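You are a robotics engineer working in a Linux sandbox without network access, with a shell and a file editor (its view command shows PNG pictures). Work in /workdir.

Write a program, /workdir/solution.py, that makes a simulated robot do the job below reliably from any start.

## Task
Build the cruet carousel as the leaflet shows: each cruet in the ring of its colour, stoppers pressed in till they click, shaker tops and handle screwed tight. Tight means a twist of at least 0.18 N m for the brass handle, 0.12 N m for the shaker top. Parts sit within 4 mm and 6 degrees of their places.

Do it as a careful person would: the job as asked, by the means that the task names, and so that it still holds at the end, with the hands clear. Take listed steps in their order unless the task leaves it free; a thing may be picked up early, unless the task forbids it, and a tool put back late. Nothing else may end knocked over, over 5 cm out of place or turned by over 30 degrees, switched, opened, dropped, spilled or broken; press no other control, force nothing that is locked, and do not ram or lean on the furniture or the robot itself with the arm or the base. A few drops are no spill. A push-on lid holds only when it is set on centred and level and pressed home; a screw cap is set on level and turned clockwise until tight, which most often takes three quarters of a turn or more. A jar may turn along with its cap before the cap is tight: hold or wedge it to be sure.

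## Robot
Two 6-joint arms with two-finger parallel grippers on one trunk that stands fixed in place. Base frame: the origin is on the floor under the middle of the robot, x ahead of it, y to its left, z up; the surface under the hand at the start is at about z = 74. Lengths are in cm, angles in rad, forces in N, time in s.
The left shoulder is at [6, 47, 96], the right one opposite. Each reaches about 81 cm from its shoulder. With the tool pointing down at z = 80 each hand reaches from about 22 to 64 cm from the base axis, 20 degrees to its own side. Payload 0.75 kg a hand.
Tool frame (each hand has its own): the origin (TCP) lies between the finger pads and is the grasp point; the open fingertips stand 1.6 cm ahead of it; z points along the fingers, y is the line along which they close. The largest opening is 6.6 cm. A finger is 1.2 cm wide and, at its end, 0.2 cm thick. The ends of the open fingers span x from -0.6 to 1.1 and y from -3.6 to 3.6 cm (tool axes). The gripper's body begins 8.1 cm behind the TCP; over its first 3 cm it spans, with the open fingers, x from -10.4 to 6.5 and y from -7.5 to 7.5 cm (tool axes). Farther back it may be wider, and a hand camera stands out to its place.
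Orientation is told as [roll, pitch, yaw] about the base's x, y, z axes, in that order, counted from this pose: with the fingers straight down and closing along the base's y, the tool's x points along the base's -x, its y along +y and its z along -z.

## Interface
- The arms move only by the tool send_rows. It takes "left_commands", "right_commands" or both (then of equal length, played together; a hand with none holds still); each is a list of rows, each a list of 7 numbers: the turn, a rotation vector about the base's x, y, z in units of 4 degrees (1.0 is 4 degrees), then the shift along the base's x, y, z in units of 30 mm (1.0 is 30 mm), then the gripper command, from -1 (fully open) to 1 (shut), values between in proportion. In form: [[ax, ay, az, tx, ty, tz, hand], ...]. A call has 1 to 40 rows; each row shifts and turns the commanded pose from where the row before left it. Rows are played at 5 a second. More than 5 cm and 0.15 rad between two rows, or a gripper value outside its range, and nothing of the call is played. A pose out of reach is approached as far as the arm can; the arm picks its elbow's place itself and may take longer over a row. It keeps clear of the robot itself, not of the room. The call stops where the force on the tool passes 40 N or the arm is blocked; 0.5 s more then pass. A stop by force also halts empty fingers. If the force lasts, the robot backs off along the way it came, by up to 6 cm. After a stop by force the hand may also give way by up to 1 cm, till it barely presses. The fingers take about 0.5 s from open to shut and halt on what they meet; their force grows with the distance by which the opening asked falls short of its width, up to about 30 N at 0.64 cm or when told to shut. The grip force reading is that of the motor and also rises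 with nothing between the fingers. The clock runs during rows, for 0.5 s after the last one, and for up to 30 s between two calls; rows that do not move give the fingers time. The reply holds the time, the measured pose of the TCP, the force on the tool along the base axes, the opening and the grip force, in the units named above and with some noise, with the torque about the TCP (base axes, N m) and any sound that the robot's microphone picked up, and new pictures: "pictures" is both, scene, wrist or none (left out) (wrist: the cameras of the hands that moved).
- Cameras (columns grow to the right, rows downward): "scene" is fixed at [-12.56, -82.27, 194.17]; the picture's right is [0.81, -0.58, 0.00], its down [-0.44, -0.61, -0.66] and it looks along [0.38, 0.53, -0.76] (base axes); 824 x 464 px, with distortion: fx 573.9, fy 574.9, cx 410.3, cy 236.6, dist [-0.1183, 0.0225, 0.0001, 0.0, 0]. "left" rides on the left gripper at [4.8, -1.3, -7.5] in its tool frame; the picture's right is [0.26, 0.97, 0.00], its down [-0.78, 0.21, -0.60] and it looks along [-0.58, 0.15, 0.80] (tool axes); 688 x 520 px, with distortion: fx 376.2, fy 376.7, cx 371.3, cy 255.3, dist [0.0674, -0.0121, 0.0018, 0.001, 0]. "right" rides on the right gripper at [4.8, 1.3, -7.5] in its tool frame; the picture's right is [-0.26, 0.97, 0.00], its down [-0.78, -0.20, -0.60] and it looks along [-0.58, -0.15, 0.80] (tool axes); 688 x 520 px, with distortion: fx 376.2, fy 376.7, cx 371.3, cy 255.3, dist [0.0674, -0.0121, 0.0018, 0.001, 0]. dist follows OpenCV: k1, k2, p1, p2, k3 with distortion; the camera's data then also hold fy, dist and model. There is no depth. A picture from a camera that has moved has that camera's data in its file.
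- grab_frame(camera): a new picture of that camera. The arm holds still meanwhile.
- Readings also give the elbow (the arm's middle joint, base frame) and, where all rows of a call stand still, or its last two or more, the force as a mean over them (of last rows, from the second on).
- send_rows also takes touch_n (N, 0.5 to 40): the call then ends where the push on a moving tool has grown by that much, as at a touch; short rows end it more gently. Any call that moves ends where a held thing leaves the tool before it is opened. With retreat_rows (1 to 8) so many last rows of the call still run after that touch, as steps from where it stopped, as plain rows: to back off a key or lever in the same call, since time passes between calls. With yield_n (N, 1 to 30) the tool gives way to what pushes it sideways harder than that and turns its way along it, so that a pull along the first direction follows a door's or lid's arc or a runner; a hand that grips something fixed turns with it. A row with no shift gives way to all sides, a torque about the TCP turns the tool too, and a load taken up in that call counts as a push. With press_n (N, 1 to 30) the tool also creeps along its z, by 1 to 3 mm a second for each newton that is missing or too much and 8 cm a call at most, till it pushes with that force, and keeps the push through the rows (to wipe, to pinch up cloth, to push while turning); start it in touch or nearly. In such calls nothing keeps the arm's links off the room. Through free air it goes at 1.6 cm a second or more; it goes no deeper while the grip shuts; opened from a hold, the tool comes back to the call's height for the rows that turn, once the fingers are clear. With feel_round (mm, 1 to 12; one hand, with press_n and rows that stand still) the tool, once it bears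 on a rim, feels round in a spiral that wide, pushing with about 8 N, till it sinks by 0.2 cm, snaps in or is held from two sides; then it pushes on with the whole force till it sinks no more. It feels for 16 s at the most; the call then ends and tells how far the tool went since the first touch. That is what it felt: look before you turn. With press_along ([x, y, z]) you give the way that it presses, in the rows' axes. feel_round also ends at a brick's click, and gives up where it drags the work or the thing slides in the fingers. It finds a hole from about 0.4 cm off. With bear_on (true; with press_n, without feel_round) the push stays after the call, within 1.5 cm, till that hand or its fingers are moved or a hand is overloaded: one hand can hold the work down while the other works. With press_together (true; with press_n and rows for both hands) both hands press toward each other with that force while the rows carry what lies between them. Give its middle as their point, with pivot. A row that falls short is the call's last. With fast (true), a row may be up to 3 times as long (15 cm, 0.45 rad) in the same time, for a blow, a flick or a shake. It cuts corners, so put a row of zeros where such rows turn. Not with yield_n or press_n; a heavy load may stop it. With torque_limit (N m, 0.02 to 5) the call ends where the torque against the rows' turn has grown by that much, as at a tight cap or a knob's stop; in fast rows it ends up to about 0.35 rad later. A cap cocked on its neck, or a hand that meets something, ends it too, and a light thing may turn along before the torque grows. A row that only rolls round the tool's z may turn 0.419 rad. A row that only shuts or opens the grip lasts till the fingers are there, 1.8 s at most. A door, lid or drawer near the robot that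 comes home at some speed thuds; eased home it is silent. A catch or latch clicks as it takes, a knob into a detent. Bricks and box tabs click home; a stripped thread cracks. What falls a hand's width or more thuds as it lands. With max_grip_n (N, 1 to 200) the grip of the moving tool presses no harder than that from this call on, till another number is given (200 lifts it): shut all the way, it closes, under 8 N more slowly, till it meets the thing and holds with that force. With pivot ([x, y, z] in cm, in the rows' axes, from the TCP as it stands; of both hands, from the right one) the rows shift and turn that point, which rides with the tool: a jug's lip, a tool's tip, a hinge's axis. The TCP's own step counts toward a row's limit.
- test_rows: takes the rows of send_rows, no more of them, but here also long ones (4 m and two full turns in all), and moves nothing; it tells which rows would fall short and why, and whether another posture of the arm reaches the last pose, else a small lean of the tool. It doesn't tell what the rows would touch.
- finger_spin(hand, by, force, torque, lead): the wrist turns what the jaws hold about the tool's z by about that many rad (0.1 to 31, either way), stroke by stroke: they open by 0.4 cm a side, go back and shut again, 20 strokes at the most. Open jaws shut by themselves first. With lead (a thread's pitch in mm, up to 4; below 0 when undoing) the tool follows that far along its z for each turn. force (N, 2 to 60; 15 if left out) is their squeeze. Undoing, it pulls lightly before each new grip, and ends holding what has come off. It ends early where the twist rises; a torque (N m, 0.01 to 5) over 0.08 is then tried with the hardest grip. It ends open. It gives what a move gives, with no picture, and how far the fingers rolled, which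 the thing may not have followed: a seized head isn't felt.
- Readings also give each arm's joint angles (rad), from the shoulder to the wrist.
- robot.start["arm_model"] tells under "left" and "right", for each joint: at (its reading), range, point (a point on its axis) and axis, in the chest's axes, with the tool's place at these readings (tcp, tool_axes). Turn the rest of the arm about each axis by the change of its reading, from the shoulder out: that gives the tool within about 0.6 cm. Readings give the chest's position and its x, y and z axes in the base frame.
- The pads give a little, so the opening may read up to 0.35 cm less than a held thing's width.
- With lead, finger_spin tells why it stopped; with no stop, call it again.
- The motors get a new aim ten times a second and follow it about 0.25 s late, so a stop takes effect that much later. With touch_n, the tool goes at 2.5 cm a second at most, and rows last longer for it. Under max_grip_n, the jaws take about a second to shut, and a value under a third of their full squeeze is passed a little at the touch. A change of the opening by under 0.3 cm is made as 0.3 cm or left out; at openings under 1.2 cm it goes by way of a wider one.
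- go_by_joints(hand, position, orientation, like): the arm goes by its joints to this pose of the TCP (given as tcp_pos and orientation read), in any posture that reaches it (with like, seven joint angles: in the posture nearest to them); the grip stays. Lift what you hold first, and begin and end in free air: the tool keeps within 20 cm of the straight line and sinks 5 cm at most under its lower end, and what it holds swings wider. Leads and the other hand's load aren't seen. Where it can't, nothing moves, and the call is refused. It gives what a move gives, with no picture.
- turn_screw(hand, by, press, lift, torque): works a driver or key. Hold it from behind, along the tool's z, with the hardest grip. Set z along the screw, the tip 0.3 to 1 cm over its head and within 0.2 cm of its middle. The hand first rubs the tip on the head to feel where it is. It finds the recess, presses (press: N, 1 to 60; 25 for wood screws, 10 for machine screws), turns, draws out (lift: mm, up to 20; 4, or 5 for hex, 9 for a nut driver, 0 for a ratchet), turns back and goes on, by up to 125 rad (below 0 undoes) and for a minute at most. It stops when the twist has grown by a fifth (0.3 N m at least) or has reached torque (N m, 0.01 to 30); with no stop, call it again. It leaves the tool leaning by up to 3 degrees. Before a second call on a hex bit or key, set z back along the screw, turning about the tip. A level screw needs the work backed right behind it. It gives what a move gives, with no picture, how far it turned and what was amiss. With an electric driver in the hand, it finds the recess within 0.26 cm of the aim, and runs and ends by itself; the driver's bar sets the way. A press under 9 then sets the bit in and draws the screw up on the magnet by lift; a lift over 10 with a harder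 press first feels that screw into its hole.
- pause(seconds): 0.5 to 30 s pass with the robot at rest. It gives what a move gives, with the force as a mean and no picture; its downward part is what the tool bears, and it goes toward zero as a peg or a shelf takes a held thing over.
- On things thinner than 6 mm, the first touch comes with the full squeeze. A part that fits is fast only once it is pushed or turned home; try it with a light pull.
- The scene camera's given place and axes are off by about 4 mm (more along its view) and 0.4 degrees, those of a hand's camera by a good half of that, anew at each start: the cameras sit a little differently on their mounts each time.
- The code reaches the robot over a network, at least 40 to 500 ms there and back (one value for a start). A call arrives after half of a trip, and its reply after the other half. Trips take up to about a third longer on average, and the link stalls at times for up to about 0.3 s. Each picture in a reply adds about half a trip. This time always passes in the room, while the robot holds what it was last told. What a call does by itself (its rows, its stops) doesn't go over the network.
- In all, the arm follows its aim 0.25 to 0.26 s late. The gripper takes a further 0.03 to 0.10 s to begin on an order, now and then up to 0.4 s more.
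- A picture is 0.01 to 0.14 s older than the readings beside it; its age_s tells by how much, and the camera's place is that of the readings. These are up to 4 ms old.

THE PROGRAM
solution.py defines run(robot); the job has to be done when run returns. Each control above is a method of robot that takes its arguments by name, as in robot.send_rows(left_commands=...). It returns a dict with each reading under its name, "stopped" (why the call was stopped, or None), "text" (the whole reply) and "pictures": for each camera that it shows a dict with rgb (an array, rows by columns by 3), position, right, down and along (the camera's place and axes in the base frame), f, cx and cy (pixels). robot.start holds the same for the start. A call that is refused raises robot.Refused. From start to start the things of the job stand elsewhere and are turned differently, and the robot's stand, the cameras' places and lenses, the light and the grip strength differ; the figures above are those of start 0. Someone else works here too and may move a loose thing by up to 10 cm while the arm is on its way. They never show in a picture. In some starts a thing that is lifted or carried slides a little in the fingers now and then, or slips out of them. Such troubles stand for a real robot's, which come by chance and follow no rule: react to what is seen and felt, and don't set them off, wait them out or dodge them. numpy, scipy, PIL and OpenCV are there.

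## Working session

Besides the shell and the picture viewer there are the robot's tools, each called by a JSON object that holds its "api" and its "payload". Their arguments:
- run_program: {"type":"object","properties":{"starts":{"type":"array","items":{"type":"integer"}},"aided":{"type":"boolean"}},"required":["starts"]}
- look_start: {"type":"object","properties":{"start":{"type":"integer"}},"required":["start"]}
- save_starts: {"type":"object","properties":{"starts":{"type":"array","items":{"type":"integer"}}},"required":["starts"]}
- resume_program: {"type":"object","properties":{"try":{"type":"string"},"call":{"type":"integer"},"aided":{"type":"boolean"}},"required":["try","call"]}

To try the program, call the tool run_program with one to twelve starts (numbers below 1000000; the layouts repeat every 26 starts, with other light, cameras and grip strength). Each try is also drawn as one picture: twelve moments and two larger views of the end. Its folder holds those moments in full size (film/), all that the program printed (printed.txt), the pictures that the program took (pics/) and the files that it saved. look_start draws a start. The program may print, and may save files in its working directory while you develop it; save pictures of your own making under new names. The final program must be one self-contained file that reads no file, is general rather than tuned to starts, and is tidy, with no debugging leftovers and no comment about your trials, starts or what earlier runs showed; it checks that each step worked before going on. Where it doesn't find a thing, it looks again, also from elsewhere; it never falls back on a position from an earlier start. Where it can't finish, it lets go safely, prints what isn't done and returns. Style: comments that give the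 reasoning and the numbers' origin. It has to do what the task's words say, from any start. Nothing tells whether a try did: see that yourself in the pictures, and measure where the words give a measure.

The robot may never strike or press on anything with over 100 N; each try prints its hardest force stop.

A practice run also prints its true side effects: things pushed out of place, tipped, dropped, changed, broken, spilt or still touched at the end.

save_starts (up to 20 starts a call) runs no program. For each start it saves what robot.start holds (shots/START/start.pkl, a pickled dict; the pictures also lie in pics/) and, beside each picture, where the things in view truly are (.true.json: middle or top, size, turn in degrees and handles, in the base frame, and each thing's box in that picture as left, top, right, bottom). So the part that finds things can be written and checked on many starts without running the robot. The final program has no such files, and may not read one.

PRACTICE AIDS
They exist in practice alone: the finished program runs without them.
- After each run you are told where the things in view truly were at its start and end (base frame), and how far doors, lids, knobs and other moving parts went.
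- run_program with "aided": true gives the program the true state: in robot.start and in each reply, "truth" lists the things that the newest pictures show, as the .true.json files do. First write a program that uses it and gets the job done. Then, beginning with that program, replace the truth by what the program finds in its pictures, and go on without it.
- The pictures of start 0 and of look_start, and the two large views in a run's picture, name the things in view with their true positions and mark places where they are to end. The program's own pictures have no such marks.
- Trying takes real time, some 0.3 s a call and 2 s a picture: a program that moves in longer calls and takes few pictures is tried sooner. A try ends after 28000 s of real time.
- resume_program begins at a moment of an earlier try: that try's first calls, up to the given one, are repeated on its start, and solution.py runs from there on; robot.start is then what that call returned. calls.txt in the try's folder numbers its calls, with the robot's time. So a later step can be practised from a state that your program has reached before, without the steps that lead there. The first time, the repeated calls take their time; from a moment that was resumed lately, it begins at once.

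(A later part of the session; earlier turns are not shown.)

{"api": "run_program", "payload": {"starts": [13,14,15,16,17,21,22,23,25,10], "aided": true}}

```text
start 13: the program ran to its end; ended at 2092 s after 1042 calls; force stops 0; side effects: none; picture: runs/028_start13/film.png
truly, at the start (base frame, cm): carousel foot middle [46.1, -3.2, 78.6], turned -82.0 degrees; ball cage middle [53.6, -39.0, 75.4], turned -90.0 degrees; steel ball middle [30.8, 39.0, 75.5], turned -93.0 degrees; steel ball middle [34.2, 30.9, 75.5], turned 161.0 degrees; steel ball middle [30.4, 29.8, 75.5], turned -93.0 degrees; steel ball middle [30.2, 25.2, 75.5], turned -93.0 degrees; steel ball middle [30.0, 20.6, 75.5], turned -93.0 degrees; steel ball middle [29.8, 16.0, 75.5], turned -93.0 degrees; bamboo platter middle [47.1, 22.9, 76.1], turned -93.0 degrees; brass collar middle [39.0, 39.1, 74.9], turned 72.0 degrees; soy bottle middle [56.4, -21.4, 78.3], turned 151.0 degrees; vinegar bottle middle [57.3, -27.7, 78.3], turned -90.0 degrees; chilli pot middle [47.8, -27.3, 76.9], turned -2.0 degrees; chilli pot lid middle [41.0, -27.7, 75.9], turned -90.0 degrees; salt shaker middle [33.2, -43.1, 77.5], turned 141.0 degrees; pepper shaker middle [36.8, -18.7, 77.5], turned -137.0 degrees
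truly, at the end (base frame, cm): bamboo platter middle [31.9, 0.2, 79.2], turned -89.0 degrees; brass collar middle [31.9, 0.2, 81.3], turned 79.0 degrees; soy bottle middle [38.8, 0.3, 82.4], turned -146.0 degrees; vinegar bottle middle [33.9, 6.6, 82.4], turned -163.0 degrees; chilli pot middle [26.4, 4.0, 81.0], turned -66.0 degrees; chilli pot lid middle [26.4, 4.1, 84.1], turned -151.0 degrees; salt shaker middle [26.4, -3.9, 81.6], turned -29.0 degrees; pepper shaker middle [34.1, -6.1, 81.6], turned 173.0 degrees; brass handle middle [31.9, 0.2, 84.8], turned 115.0 degrees; bottle stopper middle [38.8, 0.3, 86.5], turned -68.0 degrees; bottle stopper middle [33.9, 6.6, 86.5], turned 37.0 degrees; shaker top middle [26.4, -3.9, 84.1], turned -143.0 degrees; shaker top middle [34.1, -6.1, 84.1], turned 117.0 degrees; cruet tray middle [44.8, -31.5, 74.6], turned -90.0 degrees; bearing tray middle [43.8, 26.9, 74.6], turned -93.0 degrees
[553] Looking again, since the vinegar slipped out of the hand.
[916] Looking again, since the top does not get tight.
[1042] The carousel is built.

start 14: the program ran to its end; ended at 2323 s after 1108 calls; force stops 0; side effects: tt pepper top is still touched; picture: runs/028_start14/film.png
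truly, at the start (base frame, cm): carousel foot middle [51.8, -8.0, 78.6], turned -74.0 degrees; ball cage middle [62.1, -45.4, 75.4], turned -31.0 degrees; steel ball middle [41.3, 33.0, 75.5], turned -90.0 degrees; steel ball middle [41.3, 28.4, 75.5], turned -90.0 degrees; steel ball middle [43.8, 19.5, 75.5], turned 13.0 degrees; steel ball middle [45.6, 29.6, 75.5], turned 95.0 degrees; steel ball middle [41.3, 14.6, 75.5], turned -90.0 degrees; steel ball middle [41.3, 10.0, 75.5], turned -90.0 degrees; bamboo platter middle [58.3, 17.7, 76.1], turned -90.0 degrees; brass collar middle [52.7, 31.8, 74.9], turned 113.0 degrees; soy bottle middle [65.9, -26.2, 78.3], turned -111.0 degrees; vinegar bottle middle [67.3, -32.7, 78.3], turned -90.0 degrees; chilli pot middle [59.3, -25.3, 76.9], turned -90.0 degrees; chilli pot lid middle [55.8, -31.9, 75.9], turned -98.0 degrees; salt shaker middle [41.1, -49.1, 77.5], turned -133.0 degrees; pepper shaker middle [48.1, -23.5, 77.5], turned 0.0 degrees
truly, at the end (base frame, cm): carousel foot middle [42.7, -5.0, 78.6], turned -76.0 degrees; bamboo platter middle [42.7, -5.0, 79.3], turned 157.0 degrees; brass collar middle [42.7, -5.0, 81.3], turned 26.0 degrees; soy bottle middle [39.9, -11.2, 82.4], turned -138.0 degrees; vinegar bottle middle [47.8, -9.5, 82.6], turned 125.0 degrees; chilli pot middle [48.5, -1.6, 81.2], turned 104.0 degrees; chilli pot lid middle [48.3, -1.6, 84.3], turned 99.0 degrees; salt shaker middle [41.1, 1.7, 81.6], turned -143.0 degrees; pepper shaker middle [35.9, -4.5, 81.5], turned -117.0 degrees; brass handle middle [42.7, -5.0, 84.8], turned 105.0 degrees; bottle stopper middle [47.7, -9.5, 86.8], turned -7.0 degrees; bottle stopper middle [39.8, -11.2, 86.6], turned -58.0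 degrees; shaker top middle [50.0, -41.1, 75.3], turned 125.0 degrees; shaker top middle [35.9, -4.5, 84.0], turned 110.0 degrees; bearing tray middle [54.8, 21.5, 74.6], turned -90.0 degrees; cruet tray middle [54.8, -36.6, 74.6], turned -90.0 degrees
[127] Looking again, since the ball slipped out of the hand.
[906] Looking again, since the top does not get tight.
[1076] Looking again, since the top does not get tight.
[1108] wrapper stop

start 15: the program ran to its end; ended at 1811 s after 968 calls; force stops 0; side effects: none; picture: runs/028_start15/film.png
truly, at the start (base frame, cm): carousel foot middle [50.5, -1.1, 78.6], turned -95.0 degrees; ball cage middle [58.6, -39.0, 75.4], turned -90.0 degrees; steel ball middle [36.3, 38.0, 75.5], turned -90.0 degrees; steel ball middle [48.9, 32.7, 75.5], turned 32.0 degrees; steel ball middle [40.3, 27.4, 75.5], turned 164.0 degrees; steel ball middle [43.0, 35.3, 75.5], turned -150.0 degrees; steel ball middle [36.3, 19.6, 75.5], turned -90.0 degrees; steel ball middle [36.3, 15.0, 75.5], turned -90.0 degrees; bamboo platter middle [53.3, 22.7, 76.1], turned -90.0 degrees; brass collar middle [51.1, 37.5, 74.9], turned 134.0 degrees; soy bottle middle [60.6, -20.8, 78.3], turned 124.0 degrees; vinegar bottle middle [62.3, -27.7, 78.3], turned -90.0 degrees; chilli pot middle [54.3, -20.3, 76.9], turned -90.0 degrees; chilli pot lid middle [45.3, -26.7, 75.9], turned -54.0 degrees; salt shaker middle [54.3, -27.7, 77.5], turned -90.0 degrees; pepper shaker middle [46.0, -20.3, 77.5], turned -90.0 degrees
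truly, at the end (base frame, cm): bamboo platter middle [37.4, 0.4, 79.2], turned -77.0 degrees; brass collar middle [37.4, 0.5, 81.3], turned 57.0 degrees; soy bottle middle [43.9, 1.9, 82.4], turned -159.0 degrees; vinegar bottle middle [37.9, 7.2, 82.4], turned -115.0 degrees; chilli pot middle [31.2, 3.1, 81.0], turned -134.0 degrees; chilli pot lid middle [31.1, 3.1, 84.1], turned -98.0 degrees; salt shaker middle [33.0, -4.8, 81.6], turned -94.0 degrees; pepper shaker middle [40.9, -5.4, 81.6], turned -148.0 degrees; brass handle middle [37.4, 0.5, 84.8], turned 122.0 degrees; bottle stopper middle [44.0, 1.9, 86.5], turned -54.0 degrees; bottle stopper middle [37.9, 7.2, 86.5], turned 166.0 degrees; shaker top middle [40.9, -5.4, 84.1], turned 133.0 degrees; shaker top middle [33.0, -4.8, 84.1], turned 5.0 degrees; cruet tray middle [49.8, -31.5, 74.6], turned -90.0 degrees; bearing tray middle [49.8, 26.5, 74.6], turned -90.0 degrees
[56] Looking again, since the carousel is not where it was.
[968] The carousel is built.

start 16: the program ran to its end; ended at 1943 s after 1106 calls; force stops 1, the hardest at 40 N; side effects: none; picture: runs/028_start16/film.png
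truly, at the start (base frame, cm): carousel foot middle [46.7, -7.1, 78.6], turned -163.0 degrees; ball cage middle [58.6, -44.0, 75.4], turned -90.0 degrees; steel ball middle [38.8, 33.8, 75.5], turned -75.0 degrees; steel ball middle [36.3, 28.4, 75.5], turned -90.0 degrees; steel ball middle [36.3, 23.8, 75.5], turned -90.0 degrees; steel ball middle [36.3, 19.2, 75.5], turned -90.0 degrees; steel ball middle [36.3, 14.6, 75.5], turned -90.0 degrees; steel ball middle [36.3, 10.0, 75.5], turned -90.0 degrees; bamboo platter middle [53.3, 17.7, 76.1], turned -90.0 degrees; brass collar middle [45.3, 32.5, 74.9], turned -90.0 degrees; soy bottle middle [60.4, -23.4, 78.3], turned -69.0 degrees; vinegar bottle middle [52.6, -23.9, 78.3], turned 164.0 degrees; chilli pot middle [36.9, -48.5, 76.9], turned -175.0 degrees; chilli pot lid middle [48.2, -33.2, 75.9], turned -44.0 degrees; salt shaker middle [57.8, -33.9, 77.5], turned 2.0 degrees; pepper shaker middle [45.2, -24.2, 77.5], turned -63.0 degrees
truly, at the end (base frame, cm): carousel foot middle [37.7, -3.7, 78.6], turned -163.0 degrees; bamboo platter middle [37.7, -3.8, 79.2], turned -71.0 degrees; brass collar middle [37.7, -3.7, 81.3], turned -152.0 degrees; soy bottle middle [44.1, -1.7, 82.4], turned 51.0 degrees; vinegar bottle middle [37.6, 2.9, 82.4], turned 31.0 degrees; chilli pot middle [31.2, -1.7, 81.0], turned 123.0 degrees; chilli pot lid middle [31.2, -1.7, 84.1], turned -164.0 degrees; salt shaker middle [33.7, -9.4, 81.6], turned -29.0 degrees; pepper shaker middle [41.8, -9.2, 81.6], turned 78.0 degrees; brass handle middle [37.7, -3.7, 84.8], turned -104.0 degrees; bottle stopper middle [37.6, 2.9, 86.5], turned 166.0 degrees; bottle stopper middle [44.1, -1.7, 86.5], turned -86.0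 degrees; shaker top middle [33.7, -9.4, 84.1], turned 105.0 degrees; shaker top middle [41.8, -9.2, 84.1], turned -168.0 degrees; cruet tray middle [49.8, -36.5, 74.6], turned -90.0 degrees; bearing tray middle [49.8, 21.5, 74.6], turned -90.0 degrees
[490] Looking again, since the pepper slipped out of the hand.
[847] Looking again, since the top does not get tight.
[1106] The carousel is built.

start 17: the program ran to its end; ended at 1671 s after 930 calls; force stops 0; side effects: none; picture: runs/028_start17/film.png
truly, at the start (base frame, cm): carousel foot middle [47.9, 2.7, 78.6], turned 68.0 degrees; ball cage middle [53.6, -34.0, 75.4], turned -90.0 degrees; steel ball middle [31.3, 43.0, 75.5], turned -90.0 degrees; steel ball middle [35.5, 36.0, 75.5], turned -54.0 degrees; steel ball middle [31.3, 33.8, 75.5], turned -90.0 degrees; steel ball middle [31.3, 29.2, 75.5], turned -90.0 degrees; steel ball middle [31.3, 24.6, 75.5], turned -90.0 degrees; steel ball middle [31.3, 20.0, 75.5], turned -90.0 degrees; bamboo platter middle [48.3, 27.7, 76.1], turned -90.0 degrees; brass collar middle [40.0, 44.2, 74.9], turned -77.0 degrees; soy bottle middle [57.3, -15.3, 78.3], turned -90.0 degrees; vinegar bottle middle [57.3, -22.7, 78.3], turned -90.0 degrees; chilli pot middle [49.3, -15.3, 76.9], turned -90.0 degrees; chilli pot lid middle [41.0, -22.7, 75.9], turned -90.0 degrees; salt shaker middle [49.3, -22.7, 77.5], turned -90.0 degrees; pepper shaker middle [41.0, -15.3, 77.5], turned -90.0 degrees
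truly, at the end (base frame, cm): carousel foot middle [32.7, -0.8, 78.6], turned 53.0 degrees; bamboo platter middle [32.7, -0.8, 79.2], turned -66.0 degrees; brass collar middle [32.7, -0.8, 81.3], turned -71.0 degrees; soy bottle middle [39.0, 1.8, 82.4], turned 25.0 degrees; vinegar bottle middle [32.1, 5.9, 82.4], turned 149.0 degrees; chilli pot middle [26.0, 0.7, 81.0], turned -96.0 degrees; chilli pot lid middle [26.0, 0.7, 84.1], turned 131.0 degrees; salt shaker middle [29.3, -6.7, 81.6], turned -105.0 degrees; pepper shaker middle [37.3, -5.9, 81.6], turned -117.0 degrees; brass handle middle [32.7, -0.8, 84.8], turned -179.0 degrees; bottle stopper middle [32.1, 5.9, 86.5], turned 69.0 degrees; bottle stopper middle [39.0, 1.8, 86.5], turned 0.0 degrees; shaker top middle [37.3, -5.9, 84.1], turned -100.0 degrees; shaker top middle [29.2, -6.7, 84.1], turned 21.0 degrees; bearing tray middle [44.8, 31.5, 74.6], turned -90.0 degrees; cruet tray middle [44.8, -26.5, 74.6], turned -90.0 degrees
[930] The carousel is built.

start 21: the program ran to its end; ended at 1678 s after 917 calls; force stops 0; side effects: none; picture: runs/028_start21/film.png
truly, at the start (base frame, cm): carousel foot middle [43.9, 8.0, 78.6], turned 66.0 degrees; ball cage middle [57.7, -28.1, 75.4], turned -90.0 degrees; steel ball middle [41.0, 48.8, 75.5], turned 124.0 degrees; steel ball middle [36.3, 43.4, 75.5], turned -90.0 degrees; steel ball middle [36.3, 38.8, 75.5], turned -90.0 degrees; steel ball middle [36.3, 34.2, 75.5], turned -90.0 degrees; steel ball middle [36.3, 29.6, 75.5], turned -90.0 degrees; steel ball middle [36.3, 25.0, 75.5], turned -90.0 degrees; bamboo platter middle [48.6, 34.2, 76.1], turned -88.0 degrees; brass collar middle [48.1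, 48.2, 74.9], turned -69.0 degrees; soy bottle middle [61.3, -9.4, 78.3], turned -90.0 degrees; vinegar bottle middle [61.3, -16.8, 78.3], turned -90.0 degrees; chilli pot middle [53.3, -9.4, 76.9], turned -90.0 degrees; chilli pot lid middle [45.0, -16.9, 75.9], turned -90.0 degrees; salt shaker middle [53.3, -16.8, 77.5], turned -90.0 degrees; pepper shaker middle [45.0, -9.5, 77.5], turned -90.0 degrees
truly, at the end (base frame, cm): carousel foot middle [36.1, 4.1, 78.6], turned 66.0 degrees; bamboo platter middle [36.1, 4.0, 79.2], turned -86.0 degrees; brass collar middle [36.1, 4.1, 81.3], turned 145.0 degrees; soy bottle middle [42.9, 4.5, 82.4], turned 4.0 degrees; vinegar bottle middle [37.7, 10.7, 82.4], turned -144.0 degrees; chilli pot middle [30.3, 7.6, 81.0], turned -162.0 degrees; chilli pot lid middle [30.3, 7.7, 84.1], turned -159.0 degrees; salt shaker middle [30.8, -0.4, 81.6], turned 31.0 degrees; pepper shaker middle [38.7, -2.4, 81.6], turned 106.0 degrees; brass handle middle [36.1, 4.1, 84.8], turned 118.0 degrees; bottle stopper middle [37.7, 10.7, 86.5], turned -57.0 degrees; bottle stopper middle [42.9, 4.5, 86.5], turned -157.0 degrees; shaker top middle [30.8, -0.4, 84.1], turned 39.0 degrees; shaker top middle [38.7, -2.4, 84.1], turned 113.0 degrees; bearing tray middle [49.8, 36.5, 74.6], turned -90.0 degrees; cruet tray middle [48.8, -20.7, 74.6], turned -90.0 degrees
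[917] The carousel is built.

start 22: the program ran to its end; ended at 2031 s after 965 calls; force stops 0; side effects: none; picture: runs/028_start22/film.png
truly, at the start (base frame, cm): carousel foot middle [46.2, 0.4, 78.6], turned -4.0 degrees; ball cage middle [53.6, -34.0, 75.4], turned -90.0 degrees; steel ball middle [54.3, 44.4, 75.5], turned 61.0 degrees; steel ball middle [34.9, 40.9, 75.5], turned 47.0 degrees; steel ball middle [34.8, 36.5, 75.5], turned 78.0 degrees; steel ball middle [30.0, 31.4, 75.5], turned -93.0 degrees; steel ball middle [29.8, 26.8, 75.5], turned -93.0 degrees; steel ball middle [29.6, 22.2, 75.5], turned -93.0 degrees; bamboo platter middle [46.9, 29.0, 76.1], turned -93.0 degrees; brass collar middle [40.8, 44.4, 74.9], turned -133.0 degrees; soy bottle middle [57.3, -15.3, 78.3], turned -90.0 degrees; vinegar bottle middle [31.7, -39.0, 78.3], turned 170.0 degrees; chilli pot middle [50.3, -15.1, 76.9], turned -177.0 degrees; chilli pot lid middle [41.0, -22.7, 75.9], turned -90.0 degrees; salt shaker middle [48.0, -21.7, 77.5], turned 108.0 degrees; pepper shaker middle [38.9, -14.0, 77.5], turned -16.0 degrees
truly, at the end (base frame, cm): carousel foot middle [32.6, -1.1, 78.6], turned -23.0 degrees; bamboo platter middle [32.6, -1.1, 79.2], turned -84.0 degrees; brass collar middle [32.6, -1.1, 81.3], turned -148.0 degrees; soy bottle middle [39.3, -0.5, 82.4], turned 6.0 degrees; vinegar bottle middle [33.9, 5.4, 82.4], turned 98.0 degrees; chilli pot middle [26.7, 2.4, 81.0], turned 126.0 degrees; chilli pot lid middle [26.8, 2.4, 84.1], turned -147.0 degrees; salt shaker middle [27.5, -5.8, 81.6], turned 159.0 degrees; pepper shaker middle [35.4, -7.4, 81.6], turned 103.0 degrees; brass handle middle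 [32.6, -1.1, 84.8], turned 161.0 degrees; bottle stopper middle [39.3, -0.5, 86.5], turned 25.0 degrees; bottle stopper middle [33.9, 5.4, 86.5], turned 125.0 degrees; shaker top middle [27.5, -5.8, 84.1], turned 55.0 degrees; shaker top middle [35.4, -7.4, 84.1], turned 96.0 degrees; bearing tray middle [43.7, 33.0, 74.6], turned -93.0 degrees; cruet tray middle [44.8, -26.5, 74.6], turned -90.0 degrees
[965] The carousel is built.

start 23: the program ran to its end; ended at 1939 s after 1012 calls; force stops 0; side effects: none; picture: runs/028_start23/film.png
truly, at the start (base frame, cm): carousel foot middle [46.1, -7.8, 78.6], turned -71.0 degrees; ball cage middle [58.6, -44.0, 75.4], turned -90.0 degrees; steel ball middle [36.3, 33.0, 75.5], turned -90.0 degrees; steel ball middle [40.1, 30.4, 75.5], turned -37.0 degrees; steel ball middle [40.0, 26.2, 75.5], turned 121.0 degrees; steel ball middle [39.4, 19.5, 75.5], turned 159.0 degrees; steel ball middle [36.3, 14.6, 75.5], turned -90.0 degrees; steel ball middle [36.3, 10.0, 75.5], turned -90.0 degrees; bamboo platter middle [53.3, 17.7, 76.1], turned -90.0 degrees; brass collar middle [45.3, 32.5, 74.9], turned -90.0 degrees; soy bottle middle [62.7, -23.9, 78.3], turned 176.0 degrees; vinegar bottle middle [62.3, -32.7, 78.3], turned -90.0 degrees; chilli pot middle [52.9, -24.8, 76.9], turned -19.0 degrees; chilli pot lid middle [40.4, -49.5, 75.9], turned 32.0 degrees; salt shaker middle [54.3, -32.7, 77.5], turned -90.0 degrees; pepper shaker middle [46.0, -25.3, 77.5], turned -90.0 degrees
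truly, at the end (base frame, cm): carousel foot middle [37.7, -3.9, 78.6], turned -59.0 degrees; bamboo platter middle [37.8, -3.9, 79.2], turned -142.0 degrees; brass collar middle [37.7, -3.9, 81.3], turned -129.0 degrees; soy bottle middle [42.0, -9.3, 82.4], turned -160.0 degrees; vinegar bottle middle [44.1, -1.7, 82.4], turned 86.0 degrees; chilli pot middle [37.5, 2.9, 81.0], turned -100.0 degrees; chilli pot lid middle [37.5, 2.8, 84.1], turned -140.0 degrees; salt shaker middle [31.3, -2.1, 81.6], turned 136.0 degrees; pepper shaker middle [34.0, -9.6, 81.6], turned -174.0 degrees; brass handle middle [37.7, -3.9, 84.9], turned 46.0 degrees; bottle stopper middle [44.1, -1.7, 86.5], turned 4.0 degrees; bottle stopper middle [42.0, -9.3, 86.5], turned -23.0 degrees; shaker top middle [31.3, -2.1, 84.1], turned -82.0 degrees; shaker top middle [34.0, -9.6, 84.1], turned -139.0 degrees; cruet tray middle [49.8, -36.5, 74.6], turned -90.0 degrees; bearing tray middle [49.8, 21.5, 74.6], turned -90.0 degrees
[308] Looking again, since the collar slipped out of the hand.
[1012] The carousel is built.

start 25: the program ran to its end; ended at 1752 s after 962 calls; force stops 0; side effects: none; picture: runs/028_start25/film.png
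truly, at the start (base frame, cm): carousel foot middle [48.5, -10.0, 78.6], turned -89.0 degrees; ball cage middle [58.6, -44.0, 75.4], turned -90.0 degrees; steel ball middle [40.8, 33.3, 75.5], turned -129.0 degrees; steel ball middle [36.3, 28.4, 75.5], turned -90.0 degrees; steel ball middle [40.1, 29.0, 75.5], turned 151.0 degrees; steel ball middle [39.9, 23.9, 75.5], turned 118.0 degrees; steel ball middle [36.3, 14.6, 75.5], turned -90.0 degrees; steel ball middle [36.3, 10.0, 75.5], turned -90.0 degrees; bamboo platter middle [53.3, 17.7, 76.1], turned -90.0 degrees; brass collar middle [59.9, 32.4, 74.9], turned 112.0 degrees; soy bottle middle [62.3, -25.3, 78.3], turned -90.0 degrees; vinegar bottle middle [38.7, -31.4, 78.3], turned -168.0 degrees; chilli pot middle [45.1, -29.2, 76.9], turned 111.0 degrees; chilli pot lid middle [47.5, -48.4, 75.9], turned 126.0 degrees; salt shaker middle [54.3, -32.7, 77.5], turned -90.0 degrees; pepper shaker middle [44.5, -23.5, 77.5], turned 93.0 degrees
truly, at the end (base frame, cm): carousel foot middle [37.4, -3.7, 78.6], turned -78.0 degrees; bamboo platter middle [37.4, -3.7, 79.2], turned -86.0 degrees; brass collar middle [37.4, -3.7, 81.3], turned 46.0 degrees; soy bottle middle [44.2, -3.3, 82.4], turned -31.0 degrees; vinegar bottle middle [38.9, 3.0, 82.4], turned 57.0 degrees; chilli pot middle [31.6, -0.1, 81.0], turned 84.0 degrees; chilli pot lid middle [31.6, -0.1, 84.1], turned 0.0 degrees; salt shaker middle [32.2, -8.2, 81.6], turned -3.0 degrees; pepper shaker middle [40.0, -10.0, 81.6], turned 65.0 degrees; brass handle middle [37.4, -3.7, 84.8], turned -115.0 degrees; bottle stopper middle [44.2, -3.3, 86.5], turned 160.0 degrees; bottle stopper middle [38.9, 3.0, 86.5], turned -31.0 degrees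; shaker top middle [40.0, -10.0, 84.1], turned -61.0 degrees; shaker top middle [32.2, -8.2, 84.1], turned 39.0 degrees; cruet tray middle [49.8, -36.5, 74.6], turned -90.0 degrees; bearing tray middle [49.8, 21.5, 74.6], turned -90.0 degrees
[962] The carousel is built.

start 10: the program ran to its end; ended at 592 s after 366 calls; force stops 0; side effects: none; picture: runs/028_start10/film.png
truly, at the start (base frame, cm): carousel foot middle [50.2, 7.5, 78.6], turned -17.0 degrees; ball cage middle [58.6, -29.0, 75.4], turned -90.0 degrees; steel ball middle [36.3, 48.0, 75.5], turned -90.0 degrees; steel ball middle [40.7, 42.6, 75.5], turned 55.0 degrees; steel ball middle [40.9, 35.7, 75.5], turned 118.0 degrees; steel ball middle [36.3, 34.2, 75.5], turned -90.0 degrees; steel ball middle [36.3, 29.6, 75.5], turned -90.0 degrees; steel ball middle [36.3, 25.0, 75.5], turned -90.0 degrees; bamboo platter middle [53.3, 32.7, 76.1], turned -90.0 degrees; brass collar middle [64.5, 49.2, 74.9], turned -174.0 degrees; soy bottle middle [62.3, -10.3, 78.3], turned -90.0 degrees; vinegar bottle middle [62.3, -17.7, 78.3], turned -90.0 degrees; chilli pot middle [54.3, -10.3, 76.9], turned -90.0 degrees; chilli pot lid middle [46.9, -17.0, 75.9], turned 43.0 degrees; salt shaker middle [54.3, -17.7, 77.5], turned -90.0 degrees; pepper shaker middle [46.0, -10.3, 77.5], turned -90.0 degrees
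truly, at the end (base frame, cm): carousel foot middle [37.0, 3.7, 78.6], turned -32.0 degrees; bamboo platter middle [37.0, 3.7, 79.2], turned -135.0 degrees; brass collar middle [64.2, 49.3, 74.9], turned -169.0 degrees; soy bottle middle [62.3, -10.3, 78.3], turned -90.0 degrees; vinegar bottle middle [62.3, -17.7, 78.3], turned -90.0 degrees; chilli pot middle [54.3, -10.3, 76.9], turned -90.0 degrees; chilli pot lid middle [46.9, -17.0, 75.9], turned 43.0 degrees; salt shaker middle [54.3, -17.7, 77.5], turned -90.0 degrees; pepper shaker middle [46.0, -10.3, 77.5], turned -90.0 degrees; brass handle middle [51.2, 49.2, 77.6], turned -64.0 degrees; bottle stopper middle [36.2, -14.1, 75.7], turned -45.0 degrees; bottle stopper middle [30.4, -17.4, 75.1], turned 93.0 degrees; shaker top middle [48.0, -28.2, 75.3], turned -10.0 degrees; shaker top middle [41.0, -27.9, 75.3], turned 46.0 degrees; cruet tray middle [49.8, -21.5, 74.6], turned -90.0 degrees; bearing tray middle [49.4, 36.4, 74.6], turned -89.0 degrees
[286] Looking again, since the fingers missed the collar.
[306] Looking again, since there is no clear grip for the collar.
[316] Looking again, since there is no clear grip for the collar.
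[326] Looking again, since there is no clear grip for the collar.
[336] Looking again, since there is no clear grip for the collar.
[346] Looking again, since there is no clear grip for the collar.
[356] Looking again, since there is no clear grip for the collar.
[366] Looking again, since there is no clear grip for the collar.
[366] wrapper stop
```

```bash
cd /workdir/dev; python tops.py 028_ | cut -c1-420
```

```text
028_start13 719 pepp f6 z12.8 | 292/6 z8.9 t2 
028_start13 731 pepp f6 z7.0 | 472/4 z5.4 t5 
028_start13 755 pepp f16 z7.9 | 475/2 z6.1 t0, 498/1 z5.7 t1, 521/1 z5.4 t6, 534/11 z5.1 t15, 533/12 z5.1 t15, 534/11 z5.0 t21, 536/10 z4.9 t22, 536/12 z4.8 t20, 539/10 z4.6 t12, 539/12 z4.3 t18, 539/12 z4.1 t14, 540/11 z3.9 t11, 541/11 z3.5 t18 DONE
028_start13 820 salt f6 z12.8 | 288/10 z9.9 t1 
028_start13 832 salt f6 z7.8 | 469/3 z5.0 t3 
028_start13 846 salt f16 z6.6 | 472/2 z4.9 t0, 496/0 z4.4 t0, 520/0 z3.8 t2, 535/9 z1.1 t12 
028_start13 871 salt f15 z7.0 | 535/4 z5.6 t10, 545/13 z5.3 t19, 546/12 z4.9 t16, 546/12 z4.8 t15, 546/12 z4.3 t6, 546/12 z4.0 t14, 546/12 z3.9 t12, 546/12 z3.8 t13, 546/12 z3.5 t17, 546/12 z3.4 t17, 546/12 z3.4 t18, 546/12 z3.4 t19, 547/12 z2.8 t16, 547/12 z2.6 t18, 547/11 z2.4 t20 
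028_start13 893 salt f14 z6.5 | 548/3 z5.7 t10, 548/11 z5.8 t12, 549/11 z5.6 t16, 548/13 z5.1 t10, 549/12 z4.2 t8, 550/11 z3.9 t13, 550/12 z3.5 t8, 550/12 z3.1 t10, 551/11 z2.9 t3, 551/12 z2.5 t10, 551/12 z2.5 t8, 551/12 z2.1 t13 
028_start13 913 salt f13 z6.3 | 551/3 z5.3 t10, 555/8 z4.7 t12, 558/9 z3.9 t13, 559/12 z3.5 t12, 558/12 z3.0 t13, 559/12 z2.7 t11, 559/12 z2.6 t11, 559/12 z2.5 t10, 559/12 z2.2 t9, 559/12 z2.1 t13 
028_start13 938 salt f16 z6.8 | 559/4 z6.1 t10, 565/18 z4.5 t8, 571/18 z2.1 t17 
028_start13 969 salt f15 z7.4 | 570/4 z5.8 t17, 570/12 z5.8 t12, 571/11 z6.0 t20, 571/12 z5.5 t14, 571/12 z5.5 t17, 571/12 z5.3 t15, 570/13 z5.2 t14, 571/12 z5.0 t12, 570/12 z5.0 t12, 571/12 z4.9 t11, 571/12 z4.6 t14, 572/11 z4.2 t20, 572/12 z4.1 t15, 571/13 z4.0 t23, 571/12 z3.9 t17, 571/11 z4.0 t22, 571/13 z3.3 t16, 571/12 z3.0 t13, 571/12 z2.9 t16, 570/13 z2.8 t7, 570/12 z2.6 t13 
028_start13 989 salt f14 z7.1 | 571/3 z6.3 t8, 571/11 z6.3 t15, 571/12 z6.0 t16, 573/11 z5.5 t13, 573/12 z5.3 t8, 579/6 z4.3 t8, 581/10 z3.3 t8, 582/11 z2.6 t9, 583/12 z2.3 t9, 583/11 z2.1 t12 
028_start13 1002 salt f13 z5.8 | 585/3 z4.1 t10, 590/6 z2.4 t13, 592/10 z2.3 t19 
028_start13 1023 salt f12 z7.9 | 593/3 z6.5 t10, 593/11 z6.3 t12, 594/12 z6.2 t8, 593/12 z5.9 t12, 594/12 z5.6 t10, 594/12 z5.6 t11, 594/12 z5.6 t9, 593/13 z5.5 t13, 594/11 z5.5 t12, 594/12 z5.3 t12, 594/12 z5.1 t21 DONE
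028_start14 807 pepp f6 z13.9 | 292/6 z9.3 t3 
028_start14 819 pepp f6 z10.8 | 477/0 z7.9 t0 
028_start14 845 pepp f13 z8.5 | 481/0 z7.5 t2, 506/-1 z7.0 t5, 524/5 z6.7 t12, 526/11 z6.6 t11, 526/12 z6.4 t9, 528/22 z6.2 t9, 528/24 z6.2 t12, 529/12 z6.8 t7, 528/24 z7.0 t7, 528/24 z7.5 t9, 529/24 z6.1 t12, 529/11 z6.2 t13, 529/12 z6.2 t15, 529/12 z6.2 t7, 530/24 z6.2 t10, 531/23 z5.5 t11, 530/5 z5.4 t10 
028_start14 871 pepp f13 z6.4 | 531/3 z4.9 t11, 532/10 z5.0 t16, 540/5 z4.9 t14, 541/11 z4.2 t12, 542/11 z4.0 t17, 541/13 z3.8 t14, 541/12 z3.8 t13, 541/12 z3.6 t17, 541/12 z3.5 t12, 541/12 z3.3 t20, 541/12 z3.3 t19, 541/13 z3.1 t17, 541/11 z3.0 t15, 541/12 z3.0 t21, 541/13 z2.8 t18 
028_start14 903 pepp f12 z5.8 | 541/3 z4.3 t7, 542/11 z4.0 t13, 542/12 z4.0 t19, 541/13 z3.8 t15, 542/11 z3.7 t14, 542/12 z3.5 t12, 542/12 z3.1 t15, 543/12 z2.9 t13, 543/12 z2.6 t11, 543/12 z2.6 t12, 543/12 z2.3 t12, 543/12 z2.3 t14, 543/12 z2.3 t8, 544/12 z2.6 t13, 543/12 z2.4 t13, 544/12 z2.5 t11, 544/12 z2.6 t8, 544/12 z2.3 t7, 543/12 z2.1 t11, 544/12 z2.1 t7, 547/9 z0.5 t12 
028_start14 930 pepp f13 z3.6 | 547/4 z2.1 t5, 547/24 z1.8 t15, 547/12 z1.6 t16, 547/12 z1.3 t11 
028_start14 959 pepp f12 z6.4 | 547/4 z5.3 t14, 547/11 z5.3 t10, 548/24 z5.0 t17, 548/12 z4.7 t17, 548/12 z4.5 t17, 548/12 z4.4 t10, 548/24 z3.5 t7, 548/24 z3.3 t18, 548/12 z3.5 t16, 548/12 z3.2 t13, 548/13 z3.2 t12, 548/12 z3.7 t8, 548/12 z3.8 t8, 548/12 z3.8 t10, 548/12 z3.0 t10, 548/12 z3.1 t10, 548/12 z3.2 t11, 548/12 z3.3 t14, 548/12 z2.2 t13 
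028_start14 979 pepp f11 z4.5 | 548/4 z3.5 t4, 548/12 z3.2 t13, 548/11 z3.0 t13, 548/12 z2.7 t19, 549/12 z2.6 t16, 548/13 z2.5 t10, 549/11 z2.6 t16, 548/13 z2.3 t12, 548/12 z2.1 t12 
028_start14 1012 pepp f10 z5.0 | 549/3 z3.8 t13, 548/12 z3.5 t14, 549/12 z3.4 t17, 548/13 z3.4 t12, 548/12 z3.3 t11, 548/12 z3.4 t15, 548/12 z3.3 t13, 548/12 z3.0 t12, 548/12 z2.9 t12, 548/12 z2.9 t16, 547/13 z2.7 t11, 547/12 z2.5 t16, 547/13 z2.6 t9, 547/12 z2.8 t8, 547/12 z3.0 t17, 547/12 z2.9 t6, 547/12 z2.5 t10, 547/12 z2.2 t11, 547/12 z2.4 t20, 547/12 z2.5 t13, 546/13 z2.4 t7, 546/12 z2.3 t11, 546/12 z2.0 t14 
028_start14 1024 pepp f10 z3.8 | 549/1 z0.8 t10 
028_start14 1038 pepp f9 z4.7 | 550/3 z3.7 t3, 550/11 z3.6 t6, 558/5 z1.6 t15, 559/11 z1.4 t10 
028_start14 1073 pepp f8 z5.0 | 559/3 z4.2 t8, 560/12 z4.2 t15, 559/13 z4.1 t9, 559/11 z4.0 t11, 559/12 z3.9 t14, 559/13 z3.8 t10, 559/12 z3.6 t7, 559/12 z3.6 t6, 559/12 z3.5 t16, 559/12 z3.9 t10, 559/12 z3.9 t7, 560/12 z4.4 t9, 559/13 z4.4 t7, 560/11 z4.5 t4, 559/13 z4.4 t6, 559/12 z4.6 t1, 560/11 z4.4 t5, 560/12 z3.8 t9, 559/12 z3.9 t12, 559/13 z3.6 t7, 560/11 z3.9 t7, 560/12 z3.8 t6, 559/13 z3.6 t7, 560/11 z2.9 t1
028_start14 1108 pepp f13 z6.8 | 560/3 z5.0 t6, 562/22 z4.0 t10, 563/23 z3.5 t19, 563/12 z3.3 t15, 564/11 z3.1 t18, 563/13 z3.0 t14, 564/11 z2.7 t13, 564/12 z2.6 t15, 565/12 z2.5 t16, 565/12 z2.4 t16, 564/12 z2.3 t17, 565/12 z2.2 t15, 565/12 z1.9 t17 
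028_start15 788 pepp f6 z10.1 | 294/4 z6.2 t0 
028_start15 800 pepp f6 z5.2 | 478/0 z2.5 t8 
028_start15 818 pepp f16 z6.2 | 482/0 z4.7 t5, 506/1 z4.1 t3, 526/3 z4.1 t9, 528/22 z3.5 t19, 533/7 z3.3 t19, 533/12 z3.2 t23, 539/6 z3.0 t23, 542/10 z-1.6 t10 
028_start15 835 pepp f15 z6.4 | 543/2 z4.9 t-1, 547/7 z3.8 t14, 547/13 z3.6 t15, 548/11 z3.4 t15, 548/12 z3.1 t14, 548/12 z3.0 t12, 548/12 z2.5 t17 
028_start15 847 pepp f14 z7.1 | 548/3 z5.4 t10, 549/11 z5.4 t20 DONE
028_start15 906 salt f6 z13.5 | 289/9 z10.9 t-1 
028_start15 918 salt f6 z10.5 | 470/4 z8.3 t2 
028_start15 931 salt f16 z6.1 | 473/0 z4.9 t2, 497/1 z3.9 t1, 521/0 z2.6 t5 
028_start15 949 salt f15 z7.9 | 522/3 z6.2 t3, 540/5 z5.6 t18, 548/4 z5.4 t20, 548/12 z5.2 t27, 548/12 z5.1 t21, 549/12 z5.1 t13, 548/12 z5.1 t20, 549/12 z4.7 t18 DONE
028_start16 739 pepp f4 z12.4 | 289/9 z9.4 t2 
028_start16 751 pepp f4 z6.0 | 473/0 z4.0 t5 
028_start16 785 pepp f13 z8.0 | 479/-1 z6.7 t2, 502/1 z6.4 t-2, 522/3 z6.0 t5, 530/16 z5.6 t13, 530/12 z5.5 t16, 532/10 z5.6 t17, 532/12 z5.6 t18, 533/12 z6.0 t12, 532/13 z7.0 t6, 532/12 z6.8 t8, 532/12 z7.0 t9, 532/12 z7.3 t8, 532/12 z7.2 t9, 532/12 z7.2 t8, 532/12 z7.0 t13, 532/11 z7.3 t19, 533/12 z7.3 t15, 533/12 z7.2 t20, 533/12 z7.4 t15, 533/12 z6.1 t16, 533/12 z6.0 t17, 532/13 z3.9 t12, 532/4 z3.8 t15 
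028_start16 799 pepp f13 z4.5 | 533/4 z3.0 t10, 541/3 z2.7 t18, 553/0 z-1.0 t24 
028_start16 811 pepp f12 z3.7 | 554/3 z2.2 t6, 556/9 z1.1 t18 
028_start16 844 pepp f11 z5.4 | 557/2 z4.4 t14, 557/12 z4.6 t16, 557/12 z4.5 t6, 557/12 z4.3 t12, 558/12 z4.2 t15, 558/12 z3.8 t7, 558/12 z3.8 t6, 558/12 z3.7 t11, 558/12 z3.6 t12, 558/12 z3.5 t12, 558/12 z3.5 t11, 559/11 z3.4 t18, 559/12 z3.5 t14, 558/13 z4.4 t10, 558/12 z3.6 t14, 559/11 z3.5 t11, 559/12 z3.1 t14, 559/12 z3.6 t11, 559/12 z3.2 t9, 559/12 z3.2 t9, 560/12 z3.1 t9, 561/11 z2.7 t9, 560/13 z2.6 t3, 568/4 
028_start16 886 pepp f13 z7.2 | 568/4 z5.7 t12, 568/11 z5.6 t16, 569/12 z5.5 t14, 569/12 z5.2 t12, 569/12 z5.1 t12, 569/12 z4.9 t12, 569/12 z4.9 t13, 569/12 z5.0 t14, 568/13 z4.9 t12, 569/11 z5.0 t16, 569/13 z6.4 t9, 569/24 z6.2 t12, 569/12 z6.3 t10, 569/24 z6.7 t13, 569/12 z6.6 t5, 569/24 z5.7 t12, 568/12 z5.8 t14, 569/12 z6.2 t16, 569/12 z5.6 t7, 569/24 z4.8 t6, 569/16 z4.2 t14 
028_start16 917 pepp f13 z6.1 | 570/4 z4.6 t1, 569/24 z4.3 t16, 570/11 z4.1 t14, 570/12 z4.0 t9, 571/23 z3.6 t12, 571/12 z3.4 t9, 571/24 z3.5 t18, 572/12 z3.4 t15, 572/12 z3.8 t9, 572/12 z4.1 t11, 572/12 z4.2 t8, 572/12 z4.2 t16, 572/12 z4.2 t10, 572/12 z3.8 t18, 572/12 z3.7 t18, 572/12 z4.0 t13, 573/11 z3.6 t15, 573/12 z3.4 t15, 573/12 z3.0 t11, 582/4 z-0.1 t14 
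028_start16 931 pepp f12 z4.1 | 582/3 z2.3 t9, 582/12 z2.4 t14, 582/12 z2.2 t15 
028_start16 967 pepp f11 z5.5 | 582/3 z4.3 t8, 582/12 z4.3 t9, 582/12 z4.2 t12, 582/12 z4.0 t15, 582/12 z4.0 t14, 582/12 z3.9 t12, 582/12 z3.6 t11, 582/12 z3.5 t12, 582/12 z3.4 t8, 583/12 z3.3 t7, 582/13 z3.6 t13, 583/11 z3.5 t18, 583/13 z4.3 t7, 582/12 z4.4 t9, 582/12 z3.9 t14, 582/12 z4.2 t12, 582/12 z4.3 t5, 582/12 z4.0 t4, 582/12 z3.8 t14, 582/12 z3.5 t12, 582/12 z3.6 t10, 582/12 z3.1 t13, 584/11 z2.4 t8, 584/12 
028_start16 980 pepp f11 z6.0 | 585/2 z5.1 t15, 586/11 z5.0 t19 DONE
028_start16 1041 salt f4 z12.8 | 294/3 z9.7 t0 
028_start16 1053 salt f4 z9.1 | 477/2 z7.4 t6 
028_start16 1066 salt f13 z4.8 | 480/0 z3.8 t2, 503/1 z3.0 t4, 525/2 z1.5 t16 
028_start16 1086 salt f12 z8.5 | 526/3 z7.7 t8, 536/13 z6.8 t14, 537/11 z6.9 t19, 539/10 z6.9 t17, 539/12 z6.7 t13, 539/12 z6.6 t15, 540/11 z6.4 t20, 540/12 z6.3 t18, 540/12 z6.3 t23, 540/12 z6.2 t24 DONE
028_start17 750 pepp f6 z9.2 | 292/5 z4.4 t3 
028_start17 762 pepp f6 z8.1 | 475/1 z5.9 t3 
028_start17 782 pepp f16 z6.8 | 480/-1 z5.6 t3, 504/0 z5.3 t4, 525/2 z5.0 t14, 531/6 z4.8 t17, 532/11 z4.8 t20, 532/12 z4.6 t16, 533/11 z4.4 t18, 539/6 z3.9 t24, 540/11 z3.6 t21, 549/5 z-1.5 t0 
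028_start17 795 pepp f15 z5.7 | 550/2 z3.9 t7, 551/11 z3.4 t14, 559/5 z0.4 t8 
028_start17 807 pepp f14 z7.1 | 559/3 z6.0 t11, 560/11 z5.8 t18 DONE
028_start17 867 salt f6 z11.5 | 297/1 z8.4 t0 
028_start17 879 salt f6 z7.5 | 472/9 z4.9 t5 
028_start17 891 salt f16 z5.2 | 477/-1 z3.1 t2, 500/1 z2.1 t5 
028_start17 910 salt f15 z6.4 | 505/-1 z5.6 t1, 526/2 z4.9 t16, 531/7 z4.5 t20, 536/7 z4.4 t17, 538/9 z4.4 t23, 539/12 z4.6 t17, 539/12 z4.5 t23, 539/12 z4.2 t23, 538/12 z4.1 t20 DONE
028_start21 703 pepp f6 z11.2 | 295/3 z7.7 t3 
028_start21 715 pepp f6 z7.6 | 476/4 z5.8 t2 
028_start21 740 pepp f19 z8.3 | 477/4 z7.2 t0, 500/0 z6.7 t0, 524/1 z6.1 t7, 530/17 z6.0 t12, 531/11 z5.5 t13, 534/10 z5.1 t9, 544/13 z4.0 t16, 544/12 z4.0 t18, 544/12 z3.8 t21, 544/12 z3.5 t13, 545/11 z3.4 t16, 544/13 z3.1 t14, 544/12 z3.0 t19, 545/11 z2.9 t17 
028_start21 760 pepp f18 z6.9 | 544/4 z4.9 t9, 545/11 z4.8 t11, 545/12 z4.7 t13, 545/12 z4.8 t17, 545/12 z4.4 t13, 545/12 z4.3 t14, 545/12 z4.1 t14, 546/11 z3.9 t17, 546/12 z3.6 t21, 546/12 z3.4 t24 DONE
028_start21 816 salt f6 z12.0 | 290/7 z8.2 t1 
028_start21 828 salt f6 z7.3 | 470/5 z4.9 t3 
028_start21 839 salt f19 z5.4 | 473/1 z-0.4 t2 
028_start21 857 salt f18 z7.8 | 476/1 z6.4 t1, 500/0 z5.9 t-2, 522/2 z4.9 t9, 534/11 z4.1 t13, 535/12 z3.8 t14, 534/12 z3.7 t13, 535/12 z3.6 t14, 541/6 z-0.4 t13 
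028_start21 876 salt f16 z7.4 | 541/3 z6.6 t8, 542/23 z6.2 t17, 542/12 z5.5 t10, 543/23 z5.2 t12, 543/12 z5.1 t15, 543/12 z4.7 t15, 544/11 z4.5 t15, 545/12 z4.3 t15, 556/1 z0.1 t12 
028_start21 898 salt f15 z8.6 | 555/4 z7.6 t10, 555/24 z7.2 t18, 555/12 z6.9 t14, 555/12 z6.6 t19, 556/12 z6.5 t15, 556/12 z6.5 t9, 556/12 z6.7 t12, 556/12 z6.5 t17, 555/12 z6.5 t18, 556/12 z6.2 t15, 556/12 z6.3 t18, 556/12 z6.0 t20 DONE
028_start22 709 pepp f6 z12.1 | 293/5 z8.6 t-1 
028_start22 721 pepp f6 z7.0 | 474/4 z4.8 t1 
028_start22 753 pepp f16 z7.6 | 476/3 z6.2 t1, 498/1 z5.8 t2, 521/1 z5.7 t5, 529/16 z5.4 t6, 530/23 z5.1 t16, 532/10 z4.9 t10, 533/23 z4.5 t21, 534/11 z4.5 t17, 534/12 z4.3 t16, 534/12 z4.3 t16, 534/12 z4.0 t17, 535/11 z3.8 t20, 538/9 z3.7 t17, 538/12 z3.7 t14, 539/11 z3.5 t21, 538/13 z3.4 t16, 539/12 z3.1 t12, 539/12 z3.0 t11, 538/12 z2.9 t16, 538/13 z2.8 t14 
028_start22 775 pepp f15 z7.1 | 538/4 z5.6 t6, 541/9 z5.2 t12, 541/12 z4.8 t10, 541/12 z4.7 t11, 541/12 z4.7 t8, 542/11 z4.4 t11, 542/12 z4.2 t10, 542/12 z4.2 t17, 542/12 z3.9 t13, 542/12 z3.9 t20, 542/12 z3.8 t18 DONE
028_start22 840 salt f6 z9.4 | 289/9 z6.3 t0 
028_start22 852 salt f6 z10.2 | 472/2 z8.3 t4 
028_start22 872 salt f16 z6.7 | 474/2 z5.6 t4, 498/0 z5.2 t-2, 521/1 z4.8 t6, 531/14 z4.7 t16, 531/12 z4.4 t16, 533/10 z4.2 t12, 537/7 z4.1 t18, 538/12 z3.9 t18, 537/12 z3.7 t18, 539/11 z2.2 t13 
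028_start22 888 salt f15 z6.7 | 539/4 z5.3 t12, 539/11 z5.1 t10, 540/12 z4.9 t16, 541/11 z5.0 t13, 541/11 z4.7 t15, 548/6 z2.3 t9 
028_start22 908 salt f14 z6.5 | 548/4 z5.5 t6, 548/11 z5.5 t15, 548/12 z5.2 t11, 548/12 z4.9 t17, 549/12 z4.9 t15, 548/12 z4.6 t9, 548/12 z4.6 t16, 549/12 z4.5 t11, 549/11 z4.2 t18, 558/4 z1.5 t7 
028_start22 920 salt f13 z4.9 | 559/3 z3.7 t0, 568/3 z0.8 t4 
028_start22 945 salt f12 z6.9 | 568/3 z6.1 t5, 568/12 z5.9 t12, 568/12 z5.9 t8, 569/11 z5.9 t16, 568/13 z5.6 t17, 568/12 z5.5 t12, 569/12 z5.5 t14, 568/12 z5.5 t19, 569/12 z5.4 t16, 569/12 z5.4 t13, 568/13 z5.2 t13, 569/11 z5.2 t24 DONE
028_start23 799 pepp f4 z11.2 | 291/6 z8.7 t2 
028_start23 811 pepp f4 z9.5 | 471/4 z8.1 t10 
028_start23 822 pepp f19 z5.7 | 477/-3 z1.4 t0 
028_start23 838 pepp f18 z7.6 | 479/1 z6.0 t0, 504/-1 z5.5 t3, 526/2 z5.1 t8, 538/11 z4.1 t22, 540/11 z3.5 t15, 545/7 z0.8 t14 
028_start23 853 pepp f16 z7.3 | 546/2 z5.0 t9, 549/9 z4.6 t22, 555/6 z4.9 t19, 554/13 z4.8 t19, 555/11 z4.6 t22 DONE
028_start23 900 salt f4 z14.4 | 295/3 z11.8 t2 
028_start23 912 salt f4 z9.4 | 476/3 z6.7 t5 
028_start23 923 salt f19 z5.9 | 480/-1 z2.9 t3 
028_start23 935 salt f18 z6.8 | 485/-1 z3.9 t3, 511/-2 z0.7 t3 
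028_start23 952 salt f16 z6.7 | 516/-2 z5.7 t5, 533/6 z5.0 t12, 540/5 z4.9 t20, 544/9 z4.7 t23, 544/12 z4.5 t23, 545/11 z3.3 t14, 547/10 z1.1 t17 
028_start23 964 salt f15 z6.9 | 549/1 z4.5 t10, 555/6 z2.3 t18 
028_start23 976 salt f14 z5.0 | 555/3 z3.2 t10, 563/4 z-0.6 t22 
028_start23 992 salt f13 z5.4 | 563/3 z4.6 t14, 563/12 z4.4 t17, 563/12 z4.2 t19, 563/12 z3.7 t13, 564/12 z3.6 t11, 563/12 z3.5 t20 DONE
028_start25 752 pepp f4 z10.2 | 293/5 z7.4 t3 
028_start25 764 pepp f4 z7.5 | 475/2 z5.9 t4 
028_start25 783 pepp f16 z5.0 | 478/0 z3.9 t4, 504/-1 z3.4 t3, 523/4 z3.1 t17, 528/7 z2.7 t16, 533/7 z2.6 t23, 537/8 z2.7 t24, 539/10 z2.6 t20, 539/12 z2.6 t20, 539/12 z2.4 t20 DONE
028_start25 842 salt f4 z12.8 | 290/7 z10.4 t-4 
028_start25 854 salt f4 z8.2 | 472/4 z6.6 t4 
028_start25 869 salt f16 z7.5 | 474/2 z6.1 t4, 497/1 z5.9 t-3, 521/0 z5.3 t7, 537/7 z3.3 t5, 543/18 z1.8 t11 
028_start25 891 salt f15 z5.7 | 543/4 z4.5 t13, 544/11 z4.1 t19, 548/8 z4.0 t16, 549/11 z4.0 t20, 548/13 z3.9 t17, 548/12 z3.7 t20, 548/12 z3.6 t12, 548/12 z3.4 t16, 547/13 z3.4 t16, 547/12 z3.4 t9, 547/12 z3.0 t15, 547/12 z2.8 t17 
028_start25 903 salt f14 z5.8 | 549/3 z3.5 t-1, 551/9 z3.1 t18 
028_start25 918 salt f13 z4.8 | 551/3 z3.8 t13, 562/1 z0.9 t7 
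028_start25 942 salt f12 z7.4 | 563/4 z6.4 t6, 563/12 z6.4 t8, 563/11 z6.2 t11, 563/12 z6.2 t15, 564/12 z5.9 t11, 563/13 z6.1 t8, 564/11 z6.1 t19, 563/13 z5.7 t14, 563/12 z5.8 t14, 564/11 z5.5 t14, 564/12 z5.6 t12, 564/12 z5.5 t16, 564/12 z5.4 t17, 564/12 z5.4 t15, 564/12 z5.2 t19 DONE
```

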